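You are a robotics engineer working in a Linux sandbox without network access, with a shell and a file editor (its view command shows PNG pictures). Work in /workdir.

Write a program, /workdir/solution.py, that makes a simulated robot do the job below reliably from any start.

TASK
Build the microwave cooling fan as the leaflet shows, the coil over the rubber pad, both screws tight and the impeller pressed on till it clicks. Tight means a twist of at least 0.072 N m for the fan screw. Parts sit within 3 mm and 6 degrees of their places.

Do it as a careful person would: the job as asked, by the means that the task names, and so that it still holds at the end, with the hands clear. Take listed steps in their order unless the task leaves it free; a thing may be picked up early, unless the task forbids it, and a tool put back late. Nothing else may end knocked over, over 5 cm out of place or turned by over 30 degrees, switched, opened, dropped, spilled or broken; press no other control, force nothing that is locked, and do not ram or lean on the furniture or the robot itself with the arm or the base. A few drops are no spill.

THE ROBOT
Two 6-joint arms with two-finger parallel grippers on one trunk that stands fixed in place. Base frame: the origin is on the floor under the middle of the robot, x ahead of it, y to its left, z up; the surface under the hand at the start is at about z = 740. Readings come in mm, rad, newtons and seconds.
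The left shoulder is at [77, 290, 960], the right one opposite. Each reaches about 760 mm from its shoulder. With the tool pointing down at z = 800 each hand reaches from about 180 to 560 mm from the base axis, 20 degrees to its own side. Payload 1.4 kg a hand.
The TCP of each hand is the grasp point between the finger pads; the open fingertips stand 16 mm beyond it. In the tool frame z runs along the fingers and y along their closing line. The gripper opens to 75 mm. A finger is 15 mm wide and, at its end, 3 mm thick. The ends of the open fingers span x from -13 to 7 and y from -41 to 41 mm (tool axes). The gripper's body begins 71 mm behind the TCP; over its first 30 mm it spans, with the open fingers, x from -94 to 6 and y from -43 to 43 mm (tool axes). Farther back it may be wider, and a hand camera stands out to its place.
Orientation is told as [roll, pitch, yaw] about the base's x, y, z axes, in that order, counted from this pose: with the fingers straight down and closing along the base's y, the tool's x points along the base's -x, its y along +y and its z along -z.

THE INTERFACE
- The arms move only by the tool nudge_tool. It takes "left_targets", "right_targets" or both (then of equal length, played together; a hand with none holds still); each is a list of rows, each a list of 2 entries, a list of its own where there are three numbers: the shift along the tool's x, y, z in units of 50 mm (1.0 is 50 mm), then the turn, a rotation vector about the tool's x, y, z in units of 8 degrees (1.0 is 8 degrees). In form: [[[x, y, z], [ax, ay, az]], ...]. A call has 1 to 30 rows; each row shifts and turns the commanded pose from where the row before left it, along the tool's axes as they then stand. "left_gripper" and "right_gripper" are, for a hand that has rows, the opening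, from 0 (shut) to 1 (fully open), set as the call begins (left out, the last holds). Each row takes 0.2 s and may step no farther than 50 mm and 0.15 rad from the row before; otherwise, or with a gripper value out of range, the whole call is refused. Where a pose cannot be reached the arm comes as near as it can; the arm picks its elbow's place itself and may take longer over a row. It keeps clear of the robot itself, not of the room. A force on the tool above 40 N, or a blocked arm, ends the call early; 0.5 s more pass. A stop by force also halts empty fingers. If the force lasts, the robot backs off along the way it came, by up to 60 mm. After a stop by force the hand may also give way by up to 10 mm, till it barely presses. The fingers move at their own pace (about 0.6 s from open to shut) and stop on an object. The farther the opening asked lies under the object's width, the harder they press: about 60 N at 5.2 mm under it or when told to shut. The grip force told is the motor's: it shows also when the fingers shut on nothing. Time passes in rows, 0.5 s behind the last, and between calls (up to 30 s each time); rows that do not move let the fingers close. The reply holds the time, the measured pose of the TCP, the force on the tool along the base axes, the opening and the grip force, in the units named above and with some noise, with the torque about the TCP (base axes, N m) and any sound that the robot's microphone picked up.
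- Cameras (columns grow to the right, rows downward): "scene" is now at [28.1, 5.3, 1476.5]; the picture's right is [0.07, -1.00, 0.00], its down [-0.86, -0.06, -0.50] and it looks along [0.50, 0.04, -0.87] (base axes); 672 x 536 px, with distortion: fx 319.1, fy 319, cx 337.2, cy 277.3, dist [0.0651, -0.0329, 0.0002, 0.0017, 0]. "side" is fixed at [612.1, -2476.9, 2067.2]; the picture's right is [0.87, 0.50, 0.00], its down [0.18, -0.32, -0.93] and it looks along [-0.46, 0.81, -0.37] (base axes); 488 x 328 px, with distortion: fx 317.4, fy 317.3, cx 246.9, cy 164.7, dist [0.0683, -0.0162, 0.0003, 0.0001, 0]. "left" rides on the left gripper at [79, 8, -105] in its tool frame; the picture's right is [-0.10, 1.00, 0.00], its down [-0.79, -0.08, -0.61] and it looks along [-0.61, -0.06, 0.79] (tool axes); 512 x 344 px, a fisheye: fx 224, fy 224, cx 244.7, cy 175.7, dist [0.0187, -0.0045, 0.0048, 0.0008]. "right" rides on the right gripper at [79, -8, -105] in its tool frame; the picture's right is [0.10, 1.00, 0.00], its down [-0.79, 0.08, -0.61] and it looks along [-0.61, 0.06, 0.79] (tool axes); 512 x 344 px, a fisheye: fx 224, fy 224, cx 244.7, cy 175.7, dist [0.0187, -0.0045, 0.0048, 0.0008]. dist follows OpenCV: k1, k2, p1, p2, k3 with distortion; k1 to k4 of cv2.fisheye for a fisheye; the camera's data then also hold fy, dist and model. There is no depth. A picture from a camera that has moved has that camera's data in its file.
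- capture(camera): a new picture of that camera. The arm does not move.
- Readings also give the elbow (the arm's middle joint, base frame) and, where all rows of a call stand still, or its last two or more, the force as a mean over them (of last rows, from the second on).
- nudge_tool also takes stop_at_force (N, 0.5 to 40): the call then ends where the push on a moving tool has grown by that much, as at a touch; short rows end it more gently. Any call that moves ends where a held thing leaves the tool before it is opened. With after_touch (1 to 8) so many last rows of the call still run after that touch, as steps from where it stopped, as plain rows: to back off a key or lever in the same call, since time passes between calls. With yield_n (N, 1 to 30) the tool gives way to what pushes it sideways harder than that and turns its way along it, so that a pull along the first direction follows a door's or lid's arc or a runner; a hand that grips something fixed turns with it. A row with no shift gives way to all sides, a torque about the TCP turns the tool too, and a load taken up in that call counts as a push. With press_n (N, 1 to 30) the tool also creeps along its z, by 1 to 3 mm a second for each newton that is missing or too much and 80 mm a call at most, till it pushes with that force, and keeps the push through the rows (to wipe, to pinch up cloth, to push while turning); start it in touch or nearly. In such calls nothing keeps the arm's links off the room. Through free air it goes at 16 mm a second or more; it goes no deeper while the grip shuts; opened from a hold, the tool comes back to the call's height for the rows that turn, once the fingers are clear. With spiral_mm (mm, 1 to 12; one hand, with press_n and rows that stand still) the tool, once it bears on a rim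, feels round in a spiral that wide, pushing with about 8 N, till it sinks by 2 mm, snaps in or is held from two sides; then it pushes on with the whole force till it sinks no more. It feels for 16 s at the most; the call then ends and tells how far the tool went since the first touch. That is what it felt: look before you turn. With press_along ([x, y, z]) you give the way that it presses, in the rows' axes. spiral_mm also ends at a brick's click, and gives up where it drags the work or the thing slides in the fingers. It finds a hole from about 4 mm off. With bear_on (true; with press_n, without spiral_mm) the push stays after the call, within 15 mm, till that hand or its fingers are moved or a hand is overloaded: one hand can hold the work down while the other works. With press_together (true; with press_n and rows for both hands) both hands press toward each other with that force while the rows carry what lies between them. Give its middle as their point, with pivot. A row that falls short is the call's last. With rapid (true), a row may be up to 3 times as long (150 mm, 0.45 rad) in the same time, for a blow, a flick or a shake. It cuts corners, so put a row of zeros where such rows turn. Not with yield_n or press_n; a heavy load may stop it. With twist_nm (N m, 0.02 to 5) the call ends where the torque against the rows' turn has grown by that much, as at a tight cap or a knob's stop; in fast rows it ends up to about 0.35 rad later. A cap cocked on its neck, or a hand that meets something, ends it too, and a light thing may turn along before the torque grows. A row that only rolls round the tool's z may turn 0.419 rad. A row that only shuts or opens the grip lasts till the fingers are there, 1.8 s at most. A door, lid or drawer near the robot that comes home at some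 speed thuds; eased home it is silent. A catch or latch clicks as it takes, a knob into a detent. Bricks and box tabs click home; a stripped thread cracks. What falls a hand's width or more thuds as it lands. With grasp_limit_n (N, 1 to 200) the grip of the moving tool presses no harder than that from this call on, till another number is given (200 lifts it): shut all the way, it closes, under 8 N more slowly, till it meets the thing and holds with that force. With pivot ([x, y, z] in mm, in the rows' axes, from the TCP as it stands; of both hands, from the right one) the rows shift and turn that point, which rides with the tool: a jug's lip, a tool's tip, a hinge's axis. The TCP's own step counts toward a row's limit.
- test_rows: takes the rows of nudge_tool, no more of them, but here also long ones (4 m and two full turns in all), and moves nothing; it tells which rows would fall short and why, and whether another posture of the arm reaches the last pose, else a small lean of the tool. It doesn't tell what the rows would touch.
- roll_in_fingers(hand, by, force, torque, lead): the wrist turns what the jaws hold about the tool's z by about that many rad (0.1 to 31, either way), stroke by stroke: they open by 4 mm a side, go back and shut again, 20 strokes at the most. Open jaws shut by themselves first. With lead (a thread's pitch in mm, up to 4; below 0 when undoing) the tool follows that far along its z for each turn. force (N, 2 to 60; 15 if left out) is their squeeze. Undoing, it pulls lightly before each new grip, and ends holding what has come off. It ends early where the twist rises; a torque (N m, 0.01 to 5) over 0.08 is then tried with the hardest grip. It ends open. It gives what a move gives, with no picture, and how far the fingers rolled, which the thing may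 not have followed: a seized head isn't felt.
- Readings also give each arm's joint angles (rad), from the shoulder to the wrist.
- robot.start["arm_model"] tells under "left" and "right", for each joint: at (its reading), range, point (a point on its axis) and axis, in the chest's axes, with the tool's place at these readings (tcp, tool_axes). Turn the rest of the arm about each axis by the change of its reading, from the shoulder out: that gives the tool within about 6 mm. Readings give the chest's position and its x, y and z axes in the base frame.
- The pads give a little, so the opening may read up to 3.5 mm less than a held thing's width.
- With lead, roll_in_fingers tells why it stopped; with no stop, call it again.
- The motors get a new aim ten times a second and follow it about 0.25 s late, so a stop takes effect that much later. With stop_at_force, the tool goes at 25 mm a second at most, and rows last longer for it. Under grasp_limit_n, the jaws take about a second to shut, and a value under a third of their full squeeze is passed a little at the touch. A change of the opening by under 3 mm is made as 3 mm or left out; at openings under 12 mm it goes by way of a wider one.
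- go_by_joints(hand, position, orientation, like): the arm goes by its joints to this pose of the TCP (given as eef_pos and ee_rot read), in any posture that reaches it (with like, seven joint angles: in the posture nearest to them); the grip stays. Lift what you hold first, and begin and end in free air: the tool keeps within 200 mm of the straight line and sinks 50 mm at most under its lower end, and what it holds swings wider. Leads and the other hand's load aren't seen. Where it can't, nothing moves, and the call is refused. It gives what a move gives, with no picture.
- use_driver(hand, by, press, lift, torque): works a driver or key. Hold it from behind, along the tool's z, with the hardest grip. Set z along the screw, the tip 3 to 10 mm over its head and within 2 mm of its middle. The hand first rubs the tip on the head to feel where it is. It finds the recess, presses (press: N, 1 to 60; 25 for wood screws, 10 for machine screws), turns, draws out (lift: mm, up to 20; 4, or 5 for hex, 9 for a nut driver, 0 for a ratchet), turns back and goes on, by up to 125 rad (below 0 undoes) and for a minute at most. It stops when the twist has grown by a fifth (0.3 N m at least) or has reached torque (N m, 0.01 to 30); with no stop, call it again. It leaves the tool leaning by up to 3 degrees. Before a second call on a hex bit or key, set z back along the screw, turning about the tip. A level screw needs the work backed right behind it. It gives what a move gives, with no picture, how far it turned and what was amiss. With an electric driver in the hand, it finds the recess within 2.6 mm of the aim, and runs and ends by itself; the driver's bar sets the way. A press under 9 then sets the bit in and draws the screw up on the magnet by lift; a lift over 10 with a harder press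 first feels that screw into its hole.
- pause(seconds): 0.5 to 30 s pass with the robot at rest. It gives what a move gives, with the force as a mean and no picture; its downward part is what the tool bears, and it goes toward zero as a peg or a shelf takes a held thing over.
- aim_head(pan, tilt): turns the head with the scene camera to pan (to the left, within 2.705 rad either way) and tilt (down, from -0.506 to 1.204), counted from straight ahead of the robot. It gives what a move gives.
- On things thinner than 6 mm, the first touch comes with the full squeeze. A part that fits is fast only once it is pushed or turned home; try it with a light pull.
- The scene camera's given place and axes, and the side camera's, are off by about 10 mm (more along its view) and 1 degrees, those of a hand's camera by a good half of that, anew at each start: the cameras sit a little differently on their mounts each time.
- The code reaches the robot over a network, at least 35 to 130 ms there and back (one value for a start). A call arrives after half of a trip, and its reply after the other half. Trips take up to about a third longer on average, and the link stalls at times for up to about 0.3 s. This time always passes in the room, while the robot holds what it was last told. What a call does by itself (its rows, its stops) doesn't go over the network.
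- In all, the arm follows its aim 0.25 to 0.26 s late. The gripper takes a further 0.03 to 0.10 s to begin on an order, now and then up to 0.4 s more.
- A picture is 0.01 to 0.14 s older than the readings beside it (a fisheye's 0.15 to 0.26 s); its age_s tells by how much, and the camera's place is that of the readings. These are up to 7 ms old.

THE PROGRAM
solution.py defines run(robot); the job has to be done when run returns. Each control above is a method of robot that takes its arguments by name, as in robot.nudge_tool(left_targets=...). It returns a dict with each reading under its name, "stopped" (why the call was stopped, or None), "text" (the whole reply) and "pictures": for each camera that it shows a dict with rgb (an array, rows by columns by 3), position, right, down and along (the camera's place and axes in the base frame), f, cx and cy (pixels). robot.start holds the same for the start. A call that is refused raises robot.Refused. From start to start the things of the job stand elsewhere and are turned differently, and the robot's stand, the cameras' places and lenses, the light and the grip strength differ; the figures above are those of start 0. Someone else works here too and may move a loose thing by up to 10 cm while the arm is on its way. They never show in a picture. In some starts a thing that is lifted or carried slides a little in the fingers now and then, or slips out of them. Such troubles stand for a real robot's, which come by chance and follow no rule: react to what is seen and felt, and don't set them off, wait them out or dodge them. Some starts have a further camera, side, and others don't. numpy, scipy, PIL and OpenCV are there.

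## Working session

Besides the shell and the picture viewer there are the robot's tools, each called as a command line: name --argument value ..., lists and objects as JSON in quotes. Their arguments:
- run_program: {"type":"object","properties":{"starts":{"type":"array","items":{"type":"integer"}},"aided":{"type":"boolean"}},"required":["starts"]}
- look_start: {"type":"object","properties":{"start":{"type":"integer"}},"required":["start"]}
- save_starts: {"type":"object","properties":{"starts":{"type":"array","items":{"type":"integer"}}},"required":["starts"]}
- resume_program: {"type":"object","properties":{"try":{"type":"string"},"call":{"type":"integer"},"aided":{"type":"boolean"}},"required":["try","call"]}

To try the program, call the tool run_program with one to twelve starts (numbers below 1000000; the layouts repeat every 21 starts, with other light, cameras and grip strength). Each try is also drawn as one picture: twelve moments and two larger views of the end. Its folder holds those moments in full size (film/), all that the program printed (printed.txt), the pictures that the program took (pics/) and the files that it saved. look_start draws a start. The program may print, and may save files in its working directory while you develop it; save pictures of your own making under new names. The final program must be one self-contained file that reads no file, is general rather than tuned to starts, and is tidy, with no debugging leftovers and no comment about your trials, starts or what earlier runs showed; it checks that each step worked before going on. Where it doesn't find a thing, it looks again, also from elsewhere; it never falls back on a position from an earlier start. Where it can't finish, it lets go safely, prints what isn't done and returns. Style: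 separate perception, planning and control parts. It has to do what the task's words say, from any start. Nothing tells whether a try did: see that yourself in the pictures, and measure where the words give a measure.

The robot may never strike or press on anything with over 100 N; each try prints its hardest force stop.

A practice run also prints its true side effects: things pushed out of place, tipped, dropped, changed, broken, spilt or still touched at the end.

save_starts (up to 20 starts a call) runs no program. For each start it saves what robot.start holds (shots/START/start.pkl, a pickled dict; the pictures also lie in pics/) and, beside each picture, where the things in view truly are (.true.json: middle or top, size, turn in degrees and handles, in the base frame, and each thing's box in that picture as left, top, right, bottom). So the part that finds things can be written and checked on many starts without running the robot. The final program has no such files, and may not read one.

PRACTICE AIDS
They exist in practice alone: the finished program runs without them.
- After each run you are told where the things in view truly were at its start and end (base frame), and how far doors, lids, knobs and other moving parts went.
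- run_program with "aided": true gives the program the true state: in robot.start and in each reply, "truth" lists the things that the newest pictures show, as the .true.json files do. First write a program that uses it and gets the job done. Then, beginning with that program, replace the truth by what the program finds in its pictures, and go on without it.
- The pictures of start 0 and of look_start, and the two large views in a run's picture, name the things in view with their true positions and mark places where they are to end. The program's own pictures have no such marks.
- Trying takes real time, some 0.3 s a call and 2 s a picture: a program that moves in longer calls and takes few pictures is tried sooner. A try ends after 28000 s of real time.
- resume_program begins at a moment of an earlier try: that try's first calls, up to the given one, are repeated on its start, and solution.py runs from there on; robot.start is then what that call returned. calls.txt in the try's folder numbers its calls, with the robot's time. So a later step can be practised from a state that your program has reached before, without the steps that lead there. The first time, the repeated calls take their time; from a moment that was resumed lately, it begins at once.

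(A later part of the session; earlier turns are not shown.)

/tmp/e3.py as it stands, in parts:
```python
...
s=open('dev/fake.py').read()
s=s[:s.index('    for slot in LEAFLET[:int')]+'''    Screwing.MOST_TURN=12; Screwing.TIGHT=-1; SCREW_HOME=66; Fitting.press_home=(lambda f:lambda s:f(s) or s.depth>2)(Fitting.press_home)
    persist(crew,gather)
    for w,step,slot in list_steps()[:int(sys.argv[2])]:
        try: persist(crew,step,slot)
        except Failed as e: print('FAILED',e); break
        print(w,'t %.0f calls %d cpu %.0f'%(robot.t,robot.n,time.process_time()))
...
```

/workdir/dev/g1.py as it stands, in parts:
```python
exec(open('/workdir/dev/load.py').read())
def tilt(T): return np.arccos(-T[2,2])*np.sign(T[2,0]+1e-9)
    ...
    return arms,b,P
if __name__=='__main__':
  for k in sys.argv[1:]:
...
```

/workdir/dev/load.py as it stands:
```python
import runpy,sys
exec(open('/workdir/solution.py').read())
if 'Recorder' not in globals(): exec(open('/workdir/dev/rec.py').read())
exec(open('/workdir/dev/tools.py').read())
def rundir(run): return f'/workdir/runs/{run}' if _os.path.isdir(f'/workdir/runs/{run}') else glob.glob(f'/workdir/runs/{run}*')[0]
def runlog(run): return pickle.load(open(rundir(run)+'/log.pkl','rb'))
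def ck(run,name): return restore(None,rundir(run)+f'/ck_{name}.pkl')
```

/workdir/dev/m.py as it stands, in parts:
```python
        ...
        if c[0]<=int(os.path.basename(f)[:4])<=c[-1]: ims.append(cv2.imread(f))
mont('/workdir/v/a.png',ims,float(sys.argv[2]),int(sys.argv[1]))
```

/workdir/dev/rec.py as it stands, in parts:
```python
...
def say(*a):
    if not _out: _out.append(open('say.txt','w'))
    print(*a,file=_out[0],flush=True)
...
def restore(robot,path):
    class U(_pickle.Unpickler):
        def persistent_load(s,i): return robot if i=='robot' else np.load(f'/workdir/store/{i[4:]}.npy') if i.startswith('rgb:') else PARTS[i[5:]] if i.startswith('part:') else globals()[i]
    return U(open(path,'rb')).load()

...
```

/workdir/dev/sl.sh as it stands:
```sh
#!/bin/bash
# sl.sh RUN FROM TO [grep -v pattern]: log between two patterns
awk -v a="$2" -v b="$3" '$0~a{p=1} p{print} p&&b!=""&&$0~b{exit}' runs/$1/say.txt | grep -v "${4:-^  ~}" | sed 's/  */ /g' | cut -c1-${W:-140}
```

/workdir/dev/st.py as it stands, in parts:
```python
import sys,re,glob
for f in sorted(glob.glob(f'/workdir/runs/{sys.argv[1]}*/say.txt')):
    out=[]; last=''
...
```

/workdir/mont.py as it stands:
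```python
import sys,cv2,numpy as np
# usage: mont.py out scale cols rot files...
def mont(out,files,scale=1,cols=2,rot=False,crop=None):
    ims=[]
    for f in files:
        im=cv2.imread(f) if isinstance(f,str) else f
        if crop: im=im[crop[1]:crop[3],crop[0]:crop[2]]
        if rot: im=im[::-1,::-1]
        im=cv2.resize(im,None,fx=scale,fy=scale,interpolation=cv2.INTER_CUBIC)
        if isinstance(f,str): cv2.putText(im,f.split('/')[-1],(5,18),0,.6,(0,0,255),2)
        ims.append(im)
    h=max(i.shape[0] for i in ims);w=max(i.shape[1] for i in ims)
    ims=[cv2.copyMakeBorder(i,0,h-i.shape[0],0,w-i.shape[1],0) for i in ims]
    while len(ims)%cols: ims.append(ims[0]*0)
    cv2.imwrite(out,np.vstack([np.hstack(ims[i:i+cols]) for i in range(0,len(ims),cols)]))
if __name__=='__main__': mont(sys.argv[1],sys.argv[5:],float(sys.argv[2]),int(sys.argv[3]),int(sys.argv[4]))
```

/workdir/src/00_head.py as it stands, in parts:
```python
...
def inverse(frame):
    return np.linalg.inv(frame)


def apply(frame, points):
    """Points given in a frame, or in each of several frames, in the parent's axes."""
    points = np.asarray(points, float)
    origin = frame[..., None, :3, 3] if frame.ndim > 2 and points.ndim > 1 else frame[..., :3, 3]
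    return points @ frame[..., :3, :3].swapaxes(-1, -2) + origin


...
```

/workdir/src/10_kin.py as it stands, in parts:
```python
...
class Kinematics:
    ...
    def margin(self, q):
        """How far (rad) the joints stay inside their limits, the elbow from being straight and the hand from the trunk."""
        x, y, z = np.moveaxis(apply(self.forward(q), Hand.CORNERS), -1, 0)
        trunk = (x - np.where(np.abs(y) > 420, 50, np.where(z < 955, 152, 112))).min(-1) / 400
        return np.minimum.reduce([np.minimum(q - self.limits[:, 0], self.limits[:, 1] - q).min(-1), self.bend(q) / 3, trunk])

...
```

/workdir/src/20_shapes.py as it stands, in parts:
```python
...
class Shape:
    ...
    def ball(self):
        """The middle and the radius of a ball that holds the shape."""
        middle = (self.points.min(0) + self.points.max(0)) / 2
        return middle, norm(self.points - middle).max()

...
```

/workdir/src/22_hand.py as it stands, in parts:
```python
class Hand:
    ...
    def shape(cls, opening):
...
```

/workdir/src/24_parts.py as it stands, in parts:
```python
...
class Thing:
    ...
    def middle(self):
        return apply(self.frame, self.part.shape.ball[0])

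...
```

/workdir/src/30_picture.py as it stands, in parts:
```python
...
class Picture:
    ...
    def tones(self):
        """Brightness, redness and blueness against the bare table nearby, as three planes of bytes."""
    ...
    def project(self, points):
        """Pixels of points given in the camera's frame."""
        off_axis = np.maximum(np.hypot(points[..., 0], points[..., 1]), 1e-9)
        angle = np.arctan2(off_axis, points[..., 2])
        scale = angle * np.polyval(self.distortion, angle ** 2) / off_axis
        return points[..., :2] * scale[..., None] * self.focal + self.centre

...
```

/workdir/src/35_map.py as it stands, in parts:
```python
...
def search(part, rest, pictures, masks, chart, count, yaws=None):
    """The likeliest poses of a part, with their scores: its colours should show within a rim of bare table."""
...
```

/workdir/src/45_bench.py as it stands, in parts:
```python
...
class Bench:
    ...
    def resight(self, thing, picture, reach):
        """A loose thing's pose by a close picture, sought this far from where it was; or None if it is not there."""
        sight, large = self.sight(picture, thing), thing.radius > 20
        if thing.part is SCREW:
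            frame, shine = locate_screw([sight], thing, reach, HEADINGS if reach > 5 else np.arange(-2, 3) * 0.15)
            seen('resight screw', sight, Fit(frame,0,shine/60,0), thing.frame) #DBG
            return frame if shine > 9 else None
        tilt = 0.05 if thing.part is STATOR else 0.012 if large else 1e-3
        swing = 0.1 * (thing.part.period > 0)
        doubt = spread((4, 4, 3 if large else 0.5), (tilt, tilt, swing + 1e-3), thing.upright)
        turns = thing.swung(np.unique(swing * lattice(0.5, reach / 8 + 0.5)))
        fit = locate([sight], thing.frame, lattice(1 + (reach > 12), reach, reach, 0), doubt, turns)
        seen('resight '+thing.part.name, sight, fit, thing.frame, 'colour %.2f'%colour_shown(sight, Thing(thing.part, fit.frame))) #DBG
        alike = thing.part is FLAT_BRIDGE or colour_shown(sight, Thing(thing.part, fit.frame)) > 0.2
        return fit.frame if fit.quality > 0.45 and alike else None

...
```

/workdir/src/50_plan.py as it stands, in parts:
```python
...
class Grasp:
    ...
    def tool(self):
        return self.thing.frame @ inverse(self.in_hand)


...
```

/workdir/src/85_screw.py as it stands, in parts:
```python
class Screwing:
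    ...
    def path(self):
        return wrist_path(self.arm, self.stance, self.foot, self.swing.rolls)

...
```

```bash
cd /workdir && cat src/30_picture.py
```

```text
# ======================================================================
# Perception: pictures and edge fits
# ======================================================================

class Picture:
    """One picture of a hand's fisheye camera, with the arm's state when it was taken."""

    RIM = 246
    BORDER = 3
    TONE_STEPS = (0.02, 0.005, 0.005)

    def __init__(self, data, arm):
        self.arm, self.joints, self.opening = arm, arm.joints, arm.opening
        self._values = self._tool = None
        self.rgb = data["rgb"]
        self.size = np.array(self.rgb.shape[1::-1])
        self.focal = np.array([data["f"], data["fy"]])
        self.centre = np.array([data["cx"], data["cy"]])
        self.distortion = np.r_[np.asarray(data["dist"])[::-1], 1.0]

    @property
    def tool(self):
        if self._values is not self.arm.calibration.values:
            self._values, self._tool = self.arm.calibration.values, self.arm.calibration.tool(self.joints)
        return self._tool

    @property
    def camera(self):
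        return self.tool @ self.arm.calibration.mount

    @property
    @lru_cache(maxsize=10)
    def smooth(self):
        return cv2.GaussianBlur(self.rgb.astype(np.float32), (0, 0), 0.6)

    @property
    def coarse_rays(self):
        """The pixels of every fourth row and column, and their rays."""
        pixels = np.stack(np.meshgrid(*(np.arange(1.5, n, 4) for n in self.size)), -1)
        return pixels, self.rays(pixels)

    @cached_property
    def clear(self):
        """1 for the pixels that look past the hand, else 0."""
        (pixels, rays), mount = self.coarse_rays, self.arm.calibration.mount
        hidden = Hand.shape(round(self.opening)).hides(mount[:3, 3], apply(mount, 200 * rays.reshape(-1, 3)), 1.5)
        clear = self.inside(pixels) & ~hidden.reshape(pixels.shape[:2])
        return cv2.resize(clear.astype(np.uint8), self.size, interpolation=cv2.INTER_NEAREST)

    @property
    def logarithms(self):
        """The logarithms of each pixel's brightness, red to green and blue to green."""
        return np.log(self.smooth + 6) @ np.float32([[1 / 3, 1, 0], [1 / 3, -1, -1], [1 / 3, 0, 1]])

    @property
    def on_bench(self):
        """Which of the coarse pixels look at the table's plane within the arms' reach."""
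        camera = self.camera
        ways = self.coarse_rays[1] @ camera[:3, :3].T
        spots = camera[:3, 3] + ways * (TABLE_Z - camera[2, 3]) / np.minimum(ways[..., 2:], -1e-3)
        return (np.abs(spots[..., :2] - (480, 0)) < (260, 450)).all(-1) & (self.clear[2::4, 2::4] > 0)

    @cached_property
    def tones(self):
        """Brightness, redness and blueness against the bare table nearby, as three planes of bytes."""
        logarithms, on_bench, tint = self.logarithms, self.on_bench, self.arm.calibration.table_tint
        coarse = logarithms[2::4, 2::4]
        for _ in range(3):
            bare = (on_bench * np.exp(-(norm(coarse[..., 1:] - tint) / 0.035) ** 4)).astype(np.float32) + 1e-6
            tint = ((coarse[..., 1:] * bare[..., None]).sum((0, 1)) + 200 * tint) / (bare.sum() + 200)
        light = cv2.GaussianBlur(bare * coarse[..., 0], (0, 0), 5) + 0.01 * np.average(coarse[..., 0], weights=bare)
        light = cv2.resize(light / (cv2.GaussianBlur(bare, (0, 0), 5) + 0.01), self.size)
        return [np.clip(128.5 + (logarithms[..., channel] - table) / step, 0, 255).astype(np.uint8)
                for channel, (table, step) in enumerate(zip((light, *tint), self.TONE_STEPS))]

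    def share(self, colour):
        """How well each pixel has this colour, from 0 to 255."""
        shares = []
        for plane, (low, high), step in zip(self.tones, astuple(colour), self.TONE_STEPS):
            levels = np.arange(256) - 128
            table = np.clip(np.minimum(levels - low / step, high / step - levels) / 10 + 0.5, 0, 1)
            shares.append(cv2.LUT(plane, (255 * table).astype(np.uint8)))
        return np.minimum.reduce(shares)

    @lru_cache(maxsize=6)
    def paleness(self):
        """From -1 for the tint of the table round about to 1 for that of steel that mirrors the ceiling."""
        tint = np.clip(self.tones[2] - self.tones[1].astype(np.float32) + 128, 0, 255)
        table = np.clip(cv2.medianBlur(tint.astype(np.uint8), 41), 110, 146)
        return np.clip((tint - table - 20) / 16, -1, 1) * self.clear

    def beside(self, things):
        """1 for the pixels that show neither the hand nor these things, else 0."""
        mask, back = self.clear.copy(), inverse(self.camera)
        for thing in things:
            for corners in thing.part.shape.hulls:
                points = apply(back @ thing.frame, corners)
                if points[:, 2].min() > 0:
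                    outline = cv2.convexHull(np.rint(self.project(points)).astype(np.int32))
                    cv2.polylines(cv2.fillConvexPoly(mask, outline, 0), [outline], True, 0, 3)
        return mask

    @lru_cache(maxsize=6)
    def gradient(self, blur):
        soft = cv2.GaussianBlur(self.smooth, (0, 0), blur)
        return np.stack(np.gradient(soft, axis=(1, 0)), -1)

    def project(self, points):
        """Pixels of points given in the camera's frame."""
        off_axis = np.maximum(np.hypot(points[..., 0], points[..., 1]), 1e-9)
        angle = np.arctan2(off_axis, points[..., 2])
        scale = angle * np.polyval(self.distortion, angle ** 2) / off_axis
        return points[..., :2] * scale[..., None] * self.focal + self.centre

    def rays(self, pixels):
        """Unit directions, in the camera's frame, in which pixels look."""
        flat = (np.asarray(pixels, float) - self.centre) / self.focal
        angle = bent = np.maximum(norm(flat), 1e-9)
        for _ in range(6):
            angle = bent / np.polyval(self.distortion, angle ** 2)
        return np.concatenate([flat * (np.sin(angle) / bent)[..., None], np.cos(angle)[..., None]], -1)

    def inside(self, pixels):
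        return ((pixels > self.BORDER).all(-1) & (pixels < self.size - 1 - self.BORDER).all(-1)
                & (norm(pixels - self.centre) < self.RIM))

    def find_edges(self, pixels, normals, reach):
        """How far along each normal the nearest strong edge lies, and its contrast."""
        steps = np.arange(-reach - 1, reach + 1.01, 0.5)
        lines = (pixels[:, None] + steps[:, None] * normals[:, None]).astype(np.float32)
        profiles = cv2.remap(self.smooth, lines, None, cv2.INTER_CUBIC, borderMode=cv2.BORDER_REPLICATE)
        slopes, steps = norm(profiles[:, 2:] - profiles[:, :-2]), steps[2:-2]
        before, here, after = slopes[:, :-2], slopes[:, 1:-1], slopes[:, 2:]
        merit = np.sqrt(here) * np.exp(-(steps / reach) ** 2) * (here >= before) * (here > after)
        best = np.arange(len(pixels)), merit.argmax(1)
        bend = np.minimum(before[best] - 2 * here[best] + after[best], -1e-6)
        contrast = here[best] * (merit[best] > 0)
        return steps[best[1]] + np.clip(0.25 * (before[best] - after[best]) / bend, -0.5, 0.5), contrast


@dataclass
class Sight:
    """A shape in a picture. The camera and the screens, which may hide it, share one frame."""

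    picture: Picture
    shape: Shape
    camera: np.ndarray
    screens: list = field(default_factory=list)

    def edges(self, frame):
        """The visible edge points of the shape at this pose, with their pixels and normals."""
        to_camera = inverse(self.camera) @ frame
        eye = inverse(to_camera)[:3, 3]
        points, tangents = self.shape.edges(eye)
        pixels = self.picture.project(apply(to_camera, points))
        shown = self.picture.inside(pixels) & ~self.shape.hides(eye, points)
        for shape, place in self.screens:
            back = inverse(place)
            shown[shown] = ~shape.hides(apply(back, self.camera[:3, 3]), apply(back @ frame, points[shown]), 0.6)
        along = self.picture.project(apply(to_camera, points + 0.1 * tangents)) - pixels
        return points[shown], pixels[shown], unit(along[shown])[:, ::-1] * (1, -1)

    def linearised(self, frame, reach):
        """How the edges move with a twist of the pose, how far off they are, and their weights."""
        points, pixels, normals = self.edges(frame)
        if not len(points):
            return np.empty((0, 6)), np.empty(0), np.empty(0)
        to_camera = inverse(self.camera) @ frame
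        nearby = self.picture.project(apply(to_camera, points + 0.01 * np.eye(3)[:, None]))
        slopes = ((nearby - pixels) * normals).sum(-1).T / 0.01
        offsets, contrast = self.picture.find_edges(pixels, normals, reach)
        return np.c_[slopes, np.cross(points, slopes)], offsets, contrast ** 2 / (contrast ** 2 + 30)


@dataclass
class Fit:
    frame: np.ndarray
    covariance: np.ndarray
    quality: float
    count: int


def fit_pose(sights, frame, doubt, reaches=(4, 3, 2, 2, 1.5, 1.5), expected=None):
    """Moves a shape onto its edges. The doubt is the covariance of its twist away from the expected pose."""
    expected = frame if expected is None else expected
    prior = np.linalg.inv(doubt)
    for reach in reaches:
        slopes, offsets, strength = map(np.concatenate, zip(*(s.linearised(frame, reach) for s in sights)))
        drift, step = to_twist(inverse(expected) @ frame), np.zeros(6)
        for tolerance in np.maximum(0.35, reach * np.array([0.5, 0.3, 0.22, 0.17])):
            weights = strength / (1 + ((offsets - slopes @ step) / tolerance) ** 2) ** 2 / (3 * tolerance ** 2)
            information = slopes.T @ (slopes * weights[:, None]) + prior
            step = np.linalg.solve(information, slopes.T @ (weights * offsets) - prior @ drift)
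        frame = frame @ from_twist(step)
    agreement = strength * np.exp(-((offsets - slopes @ step) / 0.8) ** 2)
    return Fit(frame, np.linalg.inv(information), agreement.sum() / max(len(agreement), 8), len(agreement))


def scan(sight, frame, steps, blur=1.2):
    """How well the shape's edges lie on the picture's for each shift (in the camera's parent axes)."""
    points, _, normals = sight.edges(frame)
    if len(points) < 8:
        return np.zeros(len(steps))
    chosen = slice(None, None, 1 + len(points) // 160)
    back = inverse(sight.camera)
    spots = apply(back @ frame, points[chosen]) + (steps @ back[:3, :3].T)[:, None]
    pixels = np.clip(np.rint(sight.picture.project(spots)).astype(int), 0, sight.picture.size - 1)
    across = np.einsum("spcd,pd->spc", sight.picture.gradient(blur)[pixels[..., 1], pixels[..., 0]], normals[chosen])
    contrast = norm(across) * blur
    return (contrast / (contrast + 6)).mean(1)


def locate(sights, frame, steps, doubt, turns=(np.eye(4),), reaches=(3, 2, 2, 1.5, 1.5)):
    """Fits a shape, beginning at whichever of the shifts and turns suits the pictures best."""
    starts = [frame @ turned for turned in turns]
    blur = 1.2 if len(steps) < 2 or norm(steps[1] - steps[0]) < 1.6 else 1.8
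    scores = np.array([sum(scan(sight, start, steps, blur) for sight in sights) for start in starts])
    which, step = np.unravel_index(scores.argmax(), scores.shape)
    return fit_pose(sights, moved(starts[which], steps[step]), doubt, reaches)


def gleam(sight, frame, steps):
    """How much paleness (square mm) a steel shape explains, for each shift: it is pale where it mirrors what is above."""
    points, normals = sight.shape.facets
    eye, back = apply(inverse(frame), sight.camera[:3, 3]), inverse(sight.camera)
    ways = unit(eye - points)
    facing = (ways * normals).sum(1)
    upward = (2 * facing[:, None] * normals - ways) @ frame[2, :3]
    weights = np.maximum(facing, 0) * np.clip(0.5 + 2 * upward, 0, 1) * ~sight.shape.hides(eye, points)
    shown = weights >= 0.01 * weights.max()
    pixels = sight.picture.project(apply(back @ frame, points[shown]) + (steps @ back[:3, :3].T)[:, None])
    return cv2.remap(sight.picture.paleness(), pixels.astype(np.float32), None, cv2.INTER_LINEAR) @ weights[shown]


def locate_steel(sights, frames, steps, penalties=0.0):
    """Of these poses and shifts the one that gleams most, and its mean gleam."""
    scores = np.array([np.mean([gleam(sight, frame, steps) for sight in sights], 0) for frame in frames]) - penalties
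    which, step = np.unravel_index(scores.argmax(), scores.shape)
    return moved(frames[which], steps[step]), scores.max()


def locate_screw(sights, screw, reach, angles=HEADINGS):
    """The pose of a lying screw, sought this far away and turned by these angles, and its gleam.

    What gleams on beyond its ends is something longer.
    """
    frame = locate_steel(sights, screw.frame @ screw.swung(angles), lattice(1.0, reach, reach, 0))[0]
    frame, shine = locate_steel(sights, frame @ screw.swung(np.arange(-4, 5) * 0.045), lattice(0.25, 1, 1, 0))
    beyond = np.mean([gleam(sight, frame, np.outer((-17, 17), frame[:3, 2] * (1, 1, 0))) for sight in sights], 0)
    return frame, shine - 3 * max(beyond.max(), 0)
```

```bash
cd /workdir && cat > /tmp/q3.py <<'E'
exec(open('/workdir/dev/load.py').read())
from mont import mont
ims=[]
for run,c in [('215',461),('215',546),('215',556),('215',589),('215',598),('215',524),('215',236),('226',95),('226',152),('211',229)]:
    f=sorted(glob.glob(f'/workdir/runs/024_start{run}/seen/{c:04d}_*.pkl'))
    if not f: continue
    tag,sight,fit,before=restore(None,f[-1]); p=sight.picture
    px=p.project(apply(inverse(sight.camera)@before,sight.shape.ball[0])).astype(int)
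    R=60 if 'base' not in tag else 130
    im=cv2.copyMakeBorder(p.rgb[...,::-1],R,R,R,R,0)[px[1]:px[1]+2*R,px[0]:px[0]+2*R]
    im=np.ascontiguousarray(cv2.resize(im,(300,300),interpolation=cv2.INTER_CUBIC)[::-1,::-1]); cv2.putText(im,f'{run}:{c} {tag}',(2,12),0,.42,(0,0,255),1); ims.append(im)
mont('/workdir/v/a.png',ims,1.0,5)
E
rm -f v/a.png; PYTHONPATH=/workdir python /tmp/q3.py
```

```text
Traceback (most recent call last):
  File "/tmp/q3.py", line 1, in <module>
    exec(open('/workdir/dev/load.py').read())
    ~~~~^^^^^^^^^^^^^^^^^^^^^^^^^^^^^^^^^^^^^
  File "<string>", line 2, in <module>
  File "<string>", line 10, in <module>
ModuleNotFoundError: No module named 'cv2'
```

View /workdir/v/a.png

```text
The path /workdir/v/a.png does not exist. Please provide a valid path.
```

```bash
cd /workdir && sed -i 's/^from mont import mont/sys.path.insert(0,"\/workdir"); from mont import mont/' /tmp/q3.py && python /tmp/q3.py
```

```text
(no output)
```

View /workdir/v/a.png

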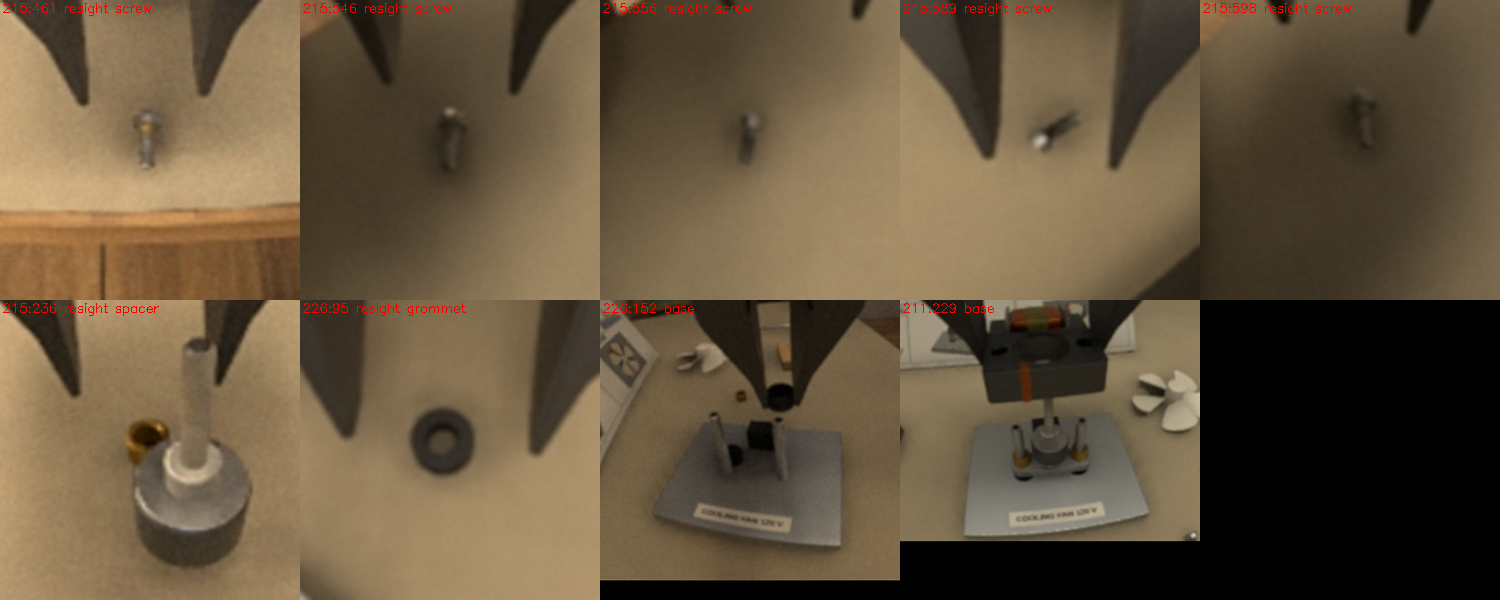

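```bash
cd /workdir && cat > dev/p13.py <<'E'
exec(open('/workdir/dev/load.py').read())
sys.path.insert(0,"/workdir"); from mont import mont
items=[]
for d in sorted(glob.glob('/workdir/runs/02[14]_*')):
    for l in open(d+'/say.txt'):
        if '~' in l and 'resight screw' in l:
            c=int(l[l.index('[')+1:l.index(']')]); f=sorted(glob.glob(f'{d}/seen/{c:04d}_*.pkl'))
            if f and (not items or items[-1][0]!=(d[-3:],c)): items.append(((d[-3:],c),f[-1]))
print(len(items))
def maps(p):
    tint=np.clip(p.tones[2]-p.tones[1].astype(np.float32)+128,0,255); tt=tint-cv2.medianBlur(tint.astype(np.uint8),41)
    b=p.tones[0].astype(np.float32)-cv2.medianBlur(p.tones[0],41)
    return tt,b
if __name__=='__main__':
    ims=[]
    for key,f in items[int(sys.argv[1])::int(sys.argv[2])]:
        tag,sight,fit,before=restore(None,f); p=sight.picture
        px=p.project(apply(inverse(sight.camera)@before,sight.shape.ball[0])).astype(int); R=25
        tt,b=maps(p)
        def crop(a): return cv2.resize(cv2.copyMakeBorder(a,R,R,R,R,0)[px[1]:px[1]+2*R,px[0]:px[0]+2*R],(100,100),interpolation=cv2.INTER_CUBIC)
        g=lambda a:cv2.cvtColor(np.clip(a,0,255).astype(np.uint8),8)
        im=np.vstack([crop(p.rgb[...,::-1].copy()),crop(g(100+3*tt)),crop(g(128+4*b))]); cv2.putText(im,'%s:%d %.0f'%(*key,fit.quality*60),(2,12),0,.38,(0,0,255),1); ims.append(im)
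    mont('/workdir/v/a.png',ims,1.0,14)
E
rm -f v/a.png; python dev/p13.py 0 4
```

```text
129
```

View /workdir/v/a.png

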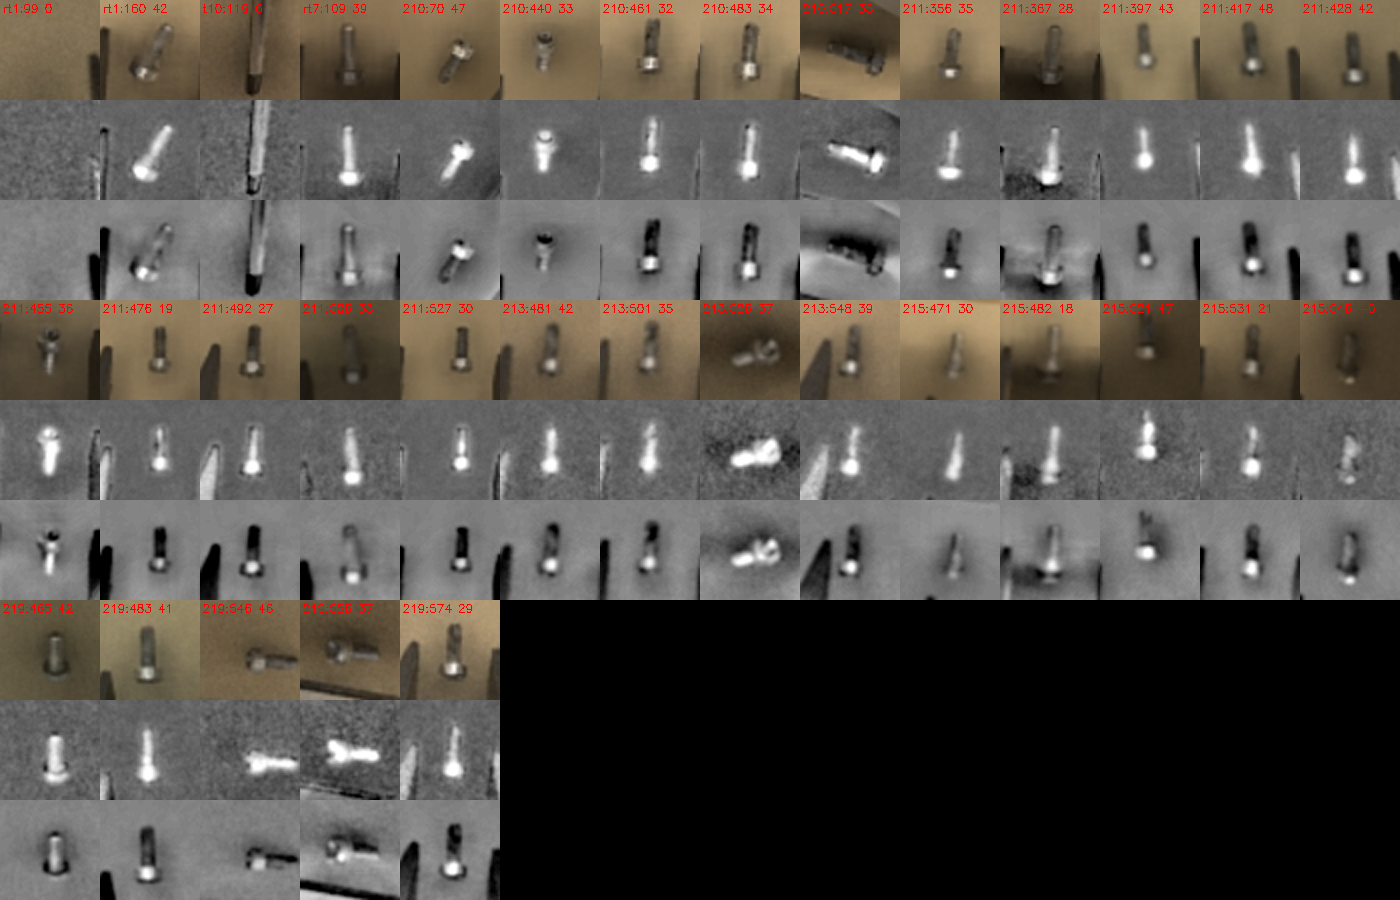

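```bash
cd /workdir && cat > /tmp/q4.py <<'E'
import re,glob,numpy as np
for f in sorted(glob.glob('/workdir/runs/024*/say.txt')):
    out=[]; first=False
    for l in open(f):
        if 'lifted' in l: first=True
        m=re.search(r'\[(\d+)\] held (.*?) q(\S+) n\d+ d \[(.*?)\] \[(.*?)\] (slid)?',l)
        if m:
            d=np.array(m[4].split(),float); r=np.array(m[5].split(),float)
            if np.abs(d).max()>1.9 or np.abs(r).max()>50: out.append('%s%s:%s q%s d%s r%d%s'%('*'*first,m[1],m[2][:6],m[3],d.round(1).tolist(),r[1],' S' if m[6] else ''))
            first=False
    print(f.split('/')[3][-3:],' | '.join(out))
E
python /tmp/q4.py | cut -c1-900; cat src/20_shapes.py | sed -n 1,131p
```

```text
210 *327:stator q0.66 d[-1.3, -0.0, 0.9] r-74
211 
213 
215 87:gromme q0.28 d[-0.0, -0.0, -2.9] r-27 S
218 
219 *563:screw q0.74 d[1.8, 0.0, 2.1] r147 S | 1196:collar q0.34 d[-1.5, 0.0, 8.3] r0 S
220 
226 *79:gromme q0.46 d[-3.0, -0.0, 7.9] r-27 S | 361:flat b q0.73 d[-0.3, -0.0, -0.9] r-85 S | *439:spacer q0.66 d[-2.3, 0.1, 4.4] r-27 S

# ======================================================================
# Shapes
# ======================================================================

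class Shape:
    """A rigid thing as a camera or a finger meets it: sampled edges and solid pieces."""

    def __init__(self, spacing=2.0):
        self.spacing = spacing
        self.points = np.empty((0, 3))
        self.tangents = np.empty((0, 3))
        self.blocks = []
        self.cylinders = []
        self.hulls = []

    def _add_edge(self, points, tangents):
        self.points = np.vstack([self.points, points])
        self.tangents = np.vstack([self.tangents, np.broadcast_to(tangents, points.shape)])

    def line(self, *corners):
        corners = np.array(corners, float)
        for start, end in zip(corners, corners[1:]):
            self._add_edge(between(start, end, self.spacing), unit(end - start))
        return self

    def circle(self, x, y, z, radius, arc=(0, 2 * np.pi)):
        angles = between(*np.array(arc)[:, None], min(self.spacing / radius, 0.5))[:, 0]
        across = np.c_[np.cos(angles), np.sin(angles), 0 * angles]
        self._add_edge(radius * across + (x, y, z), np.cross(UP, across))
        return self

    def rectangle(self, xs, ys, z, rounding=0.0):
        (x0, x1), (y0, y1), r = xs, ys, rounding
        for y in ys:
            self.line((x0 + r, y, z), (x1 - r, y, z))
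        for x in xs:
            self.line((x, y0 + r, z), (x, y1 - r, z))
        return self

    def block(self, corners):
        """A convex solid without edges of its own."""
        self.blocks.append(np.unique(ConvexHull(corners).equations.round(6), axis=0))
        self.hulls.append(np.array(corners, float))
        return self

    def box(self, xs, ys, zs, rounding=0.0):
        self.block(list(itertools.product(xs, ys, zs)))
        self.rectangle(xs, ys, zs[0], rounding).rectangle(xs, ys, zs[1], rounding)
        if not rounding:
            for x, y in itertools.product(xs, ys):
                self.line((x, y, zs[0]), (x, y, zs[1]))
        return self

    def cylinder(self, x, y, zs, radius, hole=0.0):
        self.cylinders.append((x, y, *zs, radius))
        self.hulls.append(np.array([(x + radius * np.cos(a), y + radius * np.sin(a), z) for a in np.arange(12) * np.pi / 6 for z in zs]))
        self.circle(x, y, zs[0], radius).circle(x, y, zs[1], radius)
        return self.circle(x, y, zs[1], hole) if hole else self

    def edges(self, eye):
        """Points and tangents of all edges, with the cylinders' outlines as seen from the eye."""
        points = [self.points]
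        for x, y, low, high, radius in self.cylinders:
            toward = eye[:2] - (x, y)
            spread = np.arccos(radius / max(norm(toward), 1.01 * radius))
            for angle in np.arctan2(toward[1], toward[0]) + np.array([-spread, spread]):
                side = (x + radius * np.cos(angle), y + radius * np.sin(angle))
                points.append(between(np.r_[side, low], np.r_[side, high], self.spacing))
        points = np.vstack(points)
        return points, np.vstack([self.tangents, np.tile(UP, (len(points) - len(self.points), 1))])

    def hides(self, eye, points, grown=-0.15):
        """Which points a solid hides from the eye."""
        ways = eye - points
        ways[np.abs(ways) < 1e-9] = 1e-9
        hidden = np.zeros(len(points), bool)
        for planes in self.blocks:
            rate = ways @ planes[:, :3].T + 1e-12
            cross = (grown - planes[:, 3] - points @ planes[:, :3].T) / rate
            hidden |= np.where(rate < 0, cross, 0).max(1, initial=0) < np.where(rate > 0, cross, 1).min(1, initial=1)
        flat = (ways[:, :2] ** 2).sum(1)
        for x, y, low, high, radius in self.cylinders:
            offsets = points[:, :2] - (x, y)
            middle = -(offsets * ways[:, :2]).sum(1) / flat
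            half = np.sqrt(np.maximum(middle ** 2 - ((offsets ** 2).sum(1) - (radius + grown) ** 2) / flat, 0))
            ends = np.sort((np.array([low - grown, high + grown]) - points[:, 2:]) / ways[:, 2:], axis=1)
            hidden |= (np.maximum(np.maximum(middle - half, ends[:, 0]), 0)
                       < np.minimum(np.minimum(middle + half, ends[:, 1]), 1))
        return hidden

    def distance(self, points):
        """A lower bound of each point's distance from the solids; below zero inside them."""
        out = np.full(points.shape[:-1], np.inf)
        for planes in self.blocks:
            out = np.minimum(out, (points @ planes[:, :3].T + planes[:, 3]).max(-1))
        for x, y, low, high, radius in self.cylinders:
            along = np.maximum(low - points[..., 2], points[..., 2] - high)
            out = np.minimum(out, np.maximum(np.hypot(points[..., 0] - x, points[..., 1] - y) - radius, along))
        return out

    @cached_property
    def ball(self):
        """The middle and the radius of a ball that holds the shape."""
        middle = (self.points.min(0) + self.points.max(0)) / 2
        return middle, norm(self.points - middle).max()

    @cached_property
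    def skin(self):
        """Points all over the solids' surfaces."""
        low, high = self.points.min(0), self.points.max(0)
        grid = lattice(1.25, *(high - low) / 2 + 1) + (low + high) / 2
        return grid[np.abs(self.distance(grid) + 0.3) < 0.7]

    @cached_property
    def facets(self):
        """Points and normals on the cylinders, one for each square mm."""
        out = []
        for x, y, low, high, radius in self.cylinders:
            for angle in np.linspace(0, 2 * np.pi, round(2 * np.pi * radius), endpoint=False):
                u, v = np.cos(angle), np.sin(angle)
                out += [(x + radius * u, y + radius * v, z, u, v, 0) for z in np.arange(low + 0.5, high)]
            out += [(x + u, y + v, z, 0, 0, way) for u, v in lattice(1, radius, radius)
                    if np.hypot(u, v) < radius for z, way in ((low, -1), (high, 1))]
        return np.hsplit(np.array(out), 2)


def between(start, end, spacing):
    count = max(1, int(round(norm(end - start) / spacing)))
    return start + (np.arange(count)[:, None] + 0.5) / count * (end - start)
```

```bash
cd /workdir && for r in 024_start219 024_start211 021_start1 022_start1 023_start1; do echo == $r; grep "tighten \[\|cmd .* got\|SWING" runs/$r/say.txt | python -c "
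import sys,re
out=[];
for l in sys.stdin:
    if 'SWING' in l: out.append('\n S'); continue
    m=re.search(r'roll (\S+) twist (\S+) held (\S+)',l); s=re.findall(r'z(\d+) y(-?\d+)',l)
    if m and s and min(int(a) for a,b in s)<=71:
        if float(m[1])<0.1: out.append('\n  h'+m[3])
        out.append('%s:%d@%s'%(m[1][:4],1000*float(m[2]),'/'.join(b for a,b in s if int(a)<=71)))
    m=re.search(r'got (\S+) tw (\S+) M (\S+)',l)
    if m and s: out.append('%s:M%s@%s'%(m[1],m[3],s[0][1]))
print(' '.join(out)[:1900])"; done
```

```text
== 024_start219

 S 
 S 
  h7.6 0.07:-37@38 0.31:3@24 0.56:33@10 0.82:33@-4 1.06:33@-19 1.32:63@-33 
  h7.4 0.07:4@128 0.31:14@115 0.56:54@101 0.68:34@94 0.93:94@89 1.05:114@88 1.11:114@85 1.15:134@83 1.20:94@81 
 S 
 S 
  h7.8 0.07:3@81 0.31:-17@81 0.56:13@81 0.81:23@81 1.07:3@81 
  h7.6 0.07:14@84 0.32:-16@84 0.56:24@84 0.82:-16@84 1.07:44@84 1.19:14@84 
  h7.6 0.07:14@85 0.32:14@85 0.56:34@85 0.82:14@85 1.06:54@85 1.19:24@85 
  h7.6 0.08:7@86 0.32:27@86 0.56:27@86 0.82:17@86 1.07:-13@86 
  h7.4 0.07:25@-73/87 0.31:45@-86/87 0.43:85@-93/87 0.55:55@-98/87 0.67:135@-104/87 0.72:135@-107/87 
 S 0.10:92@-107/87 0.21:172@-110/87
== 024_start211

 S 0.81:58@136 0.94:38@129 1.19:38@114 
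  h7.3 0.07:58@80 0.19:88@74 0.30:68@67 0.42:108@61 0.47:88@59 0.59:108@57 0.65:98@57 0.76:68@57 0.88:178@53 
 S 
  h7.5 0.06:183@52 0.11:193@51 
 S 
 S 
  h7.3 0.07:95@50 0.18:195@47 
 S 
 S 
  h7.3 0.05:68@47 0.17:108@47 0.21:108@46 0.26:158@45 
 S 
  h0.0 0.07:0@45 0.32:-10@45 0.57:20@45 0.81:20@46 1.07:0@46 
 S 
 S 
  h0.0 0.08:10@49 0.32:-10@49 0.57:20@49 0.82:0@49 
 S 
 S 
  h0.0 0.08:22@53 0.33:52@53 0.45:22@53 0.70:22@53 0.95:-18@53 
 S 
  h0.0 0.08:-6@56 0.32:-26@56 0.57:24@56 0.82:34@56 1.07:14@56
== 021_start1

 S
== 022_start1

 S
== 023_start1

 S 0.078:M0.09@60 0.179:M0.11@55 0.277:M0.13@49 0.370:M0.16@45 0.469:M0.19@41 0.070:M0.16@41 0.180:M0.19@39 0.273:M0.23@34 0.360:M0.27@30 0.460:M0.24@28 0.168:M0.06@31 0.370:M0.07@31 0.568:M0.06@31 0.330:M0.05@31 0.733:M0.07@31 0.368:M0.07@31 0.735:M0.05@31
```

```bash
cd /workdir && W=200 dev/sl.sh 024_start220 "^.1[01].. PLAN grommet left" "TROUBLE" "zzz\|resight\|wrist" | tail -14; W=150 dev/sl.sh 024_start211 "^.47.. PLAN screw" "TROUBLE" "zzz\|wrist" | tail -16; cat > /tmp/q5.py <<'E'
exec(open('/workdir/dev/load.py').read())
crew=ck('024_start215','end'); a=crew.working; print(a.side,a.joints,a.kinematics.margin(a.joints),a.tool[:3,3],a.opening,a.load)
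print([ (t.part.name,t.middle.round()) for t in crew.bench.loose])
E
python /tmp/q5.py; tail -5 runs/024_start215/say.txt | cut -c1-200;  tail -3 runs/024_start215/printed.txt
```

```text
[105] PLAN grommet left cost 2.1 [694.21 183.59 744.88] tilt 0.70 0.70 J6 -0.7 grip 18
 land [108] [-3.24 2.79 -3.01]
 land [110] [ 0.29 1.34 -3.25]
 [116] contact above 0.1
 [116] in hand error [ 3.36 0.17 -2.31]
 land [118] [-3.43 -0.26 -3.93]
 land [120] [-4.19 0.07 -6.13]
 land [122] [-3.39 -0.5 -7.65]
 >> [127] nudge_tool stops so far: 1, the hardest at 40 N | stopped in row 5 (left hand): the force on the tool passed its limit at 40 N (the readings are from after the stop); the commanded pose is n
[127] TROUBLE the left arm was stopped: stopped in row 5 (left hand): the force on the tool passed its limit at 40 N (the readings are from after the stop); the commanded pose is now the measured one
 land [479] [1.69 0.22 2.86]
 ~ [480] resight screw q0.54 n0 d [-0.2 0. 0. ] [0 0 0]
 [485] contact above 8.0
 ~ [485] resight screw q0.47 n0 d [-0.5 0. 0. ] [0 0 0]
 [485] in hand error [-5.53 -4.69 5.94]
 land [487] [-0.66 -0.58 2.54]
 ~ [488] resight screw q0.57 n0 d [0. 0.2 0. ] [0 0 0]
 [492] contact above 7.0
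 ~ [492] resight screw q0.46 n0 d [0.6 0.6 0. ] [ 0 0 -45]
 [492] in hand error [-4.44 -4.6 5.85]
 land [494] [2.01 0.08 2.66]
 ~ [495] resight screw q0.69 n0 d [-0.4 -0.9 0. ] [ 0 0 45]
 [497] contact above 7.7
 ~ [497] resight screw q0.72 n0 d [0.2 0.2 0. ] [0 0 0]
 [497] in hand error [-5.29 -4.46 5.76]
[498] TROUBLE the fingers do not come down round the screw
[606] TROUBLE there is no free way for the arm
   truth: base [362.0, -56.0, 776.0] 51.0 0 grommet(23 -2 17 y-158 t0) spacer(-22 -3 35 y-1 t0) grommet(-22 -3 17 y179 t0) spacer(-22 -3 63 y-167 t0) bridge(0 -2 26 y0 t0) rotor(-0 -3 58 y165 t0) stat
END rss 291 MB
   truth: base [362.0, -56.0, 776.0] 51.0 0 grommet(23 -2 17 y-158 t0) spacer(-22 -3 35 y-1 t0) grommet(-22 -3 17 y179 t0) spacer(-22 -3 63 y-167 t0) bridge(0 -2 26 y0 t0) rotor(-0 -3 58 y165 t0) stat
CHECKPOINT end call 610 t 1082.6 cpu 63
Trouble: the screw is not where it was.
Trouble: there is no free way for the arm.
Given up, as there is no free way for the arm. Not done: fit the screw; tighten a screw; tighten a screw; fit the collar; fit the impeller.Traceback (most recent call last):
  File "/tmp/q5.py", line 2, in <module>
    crew=ck('024_start215','end'); a=crew.working; print(a.side,a.joints,a.kinematics.margin(a.joints),a.tool[:3,3],a.opening,a.load)
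                                                         ^^^^^^
AttributeError: 'NoneType' object has no attribute 'side'
```

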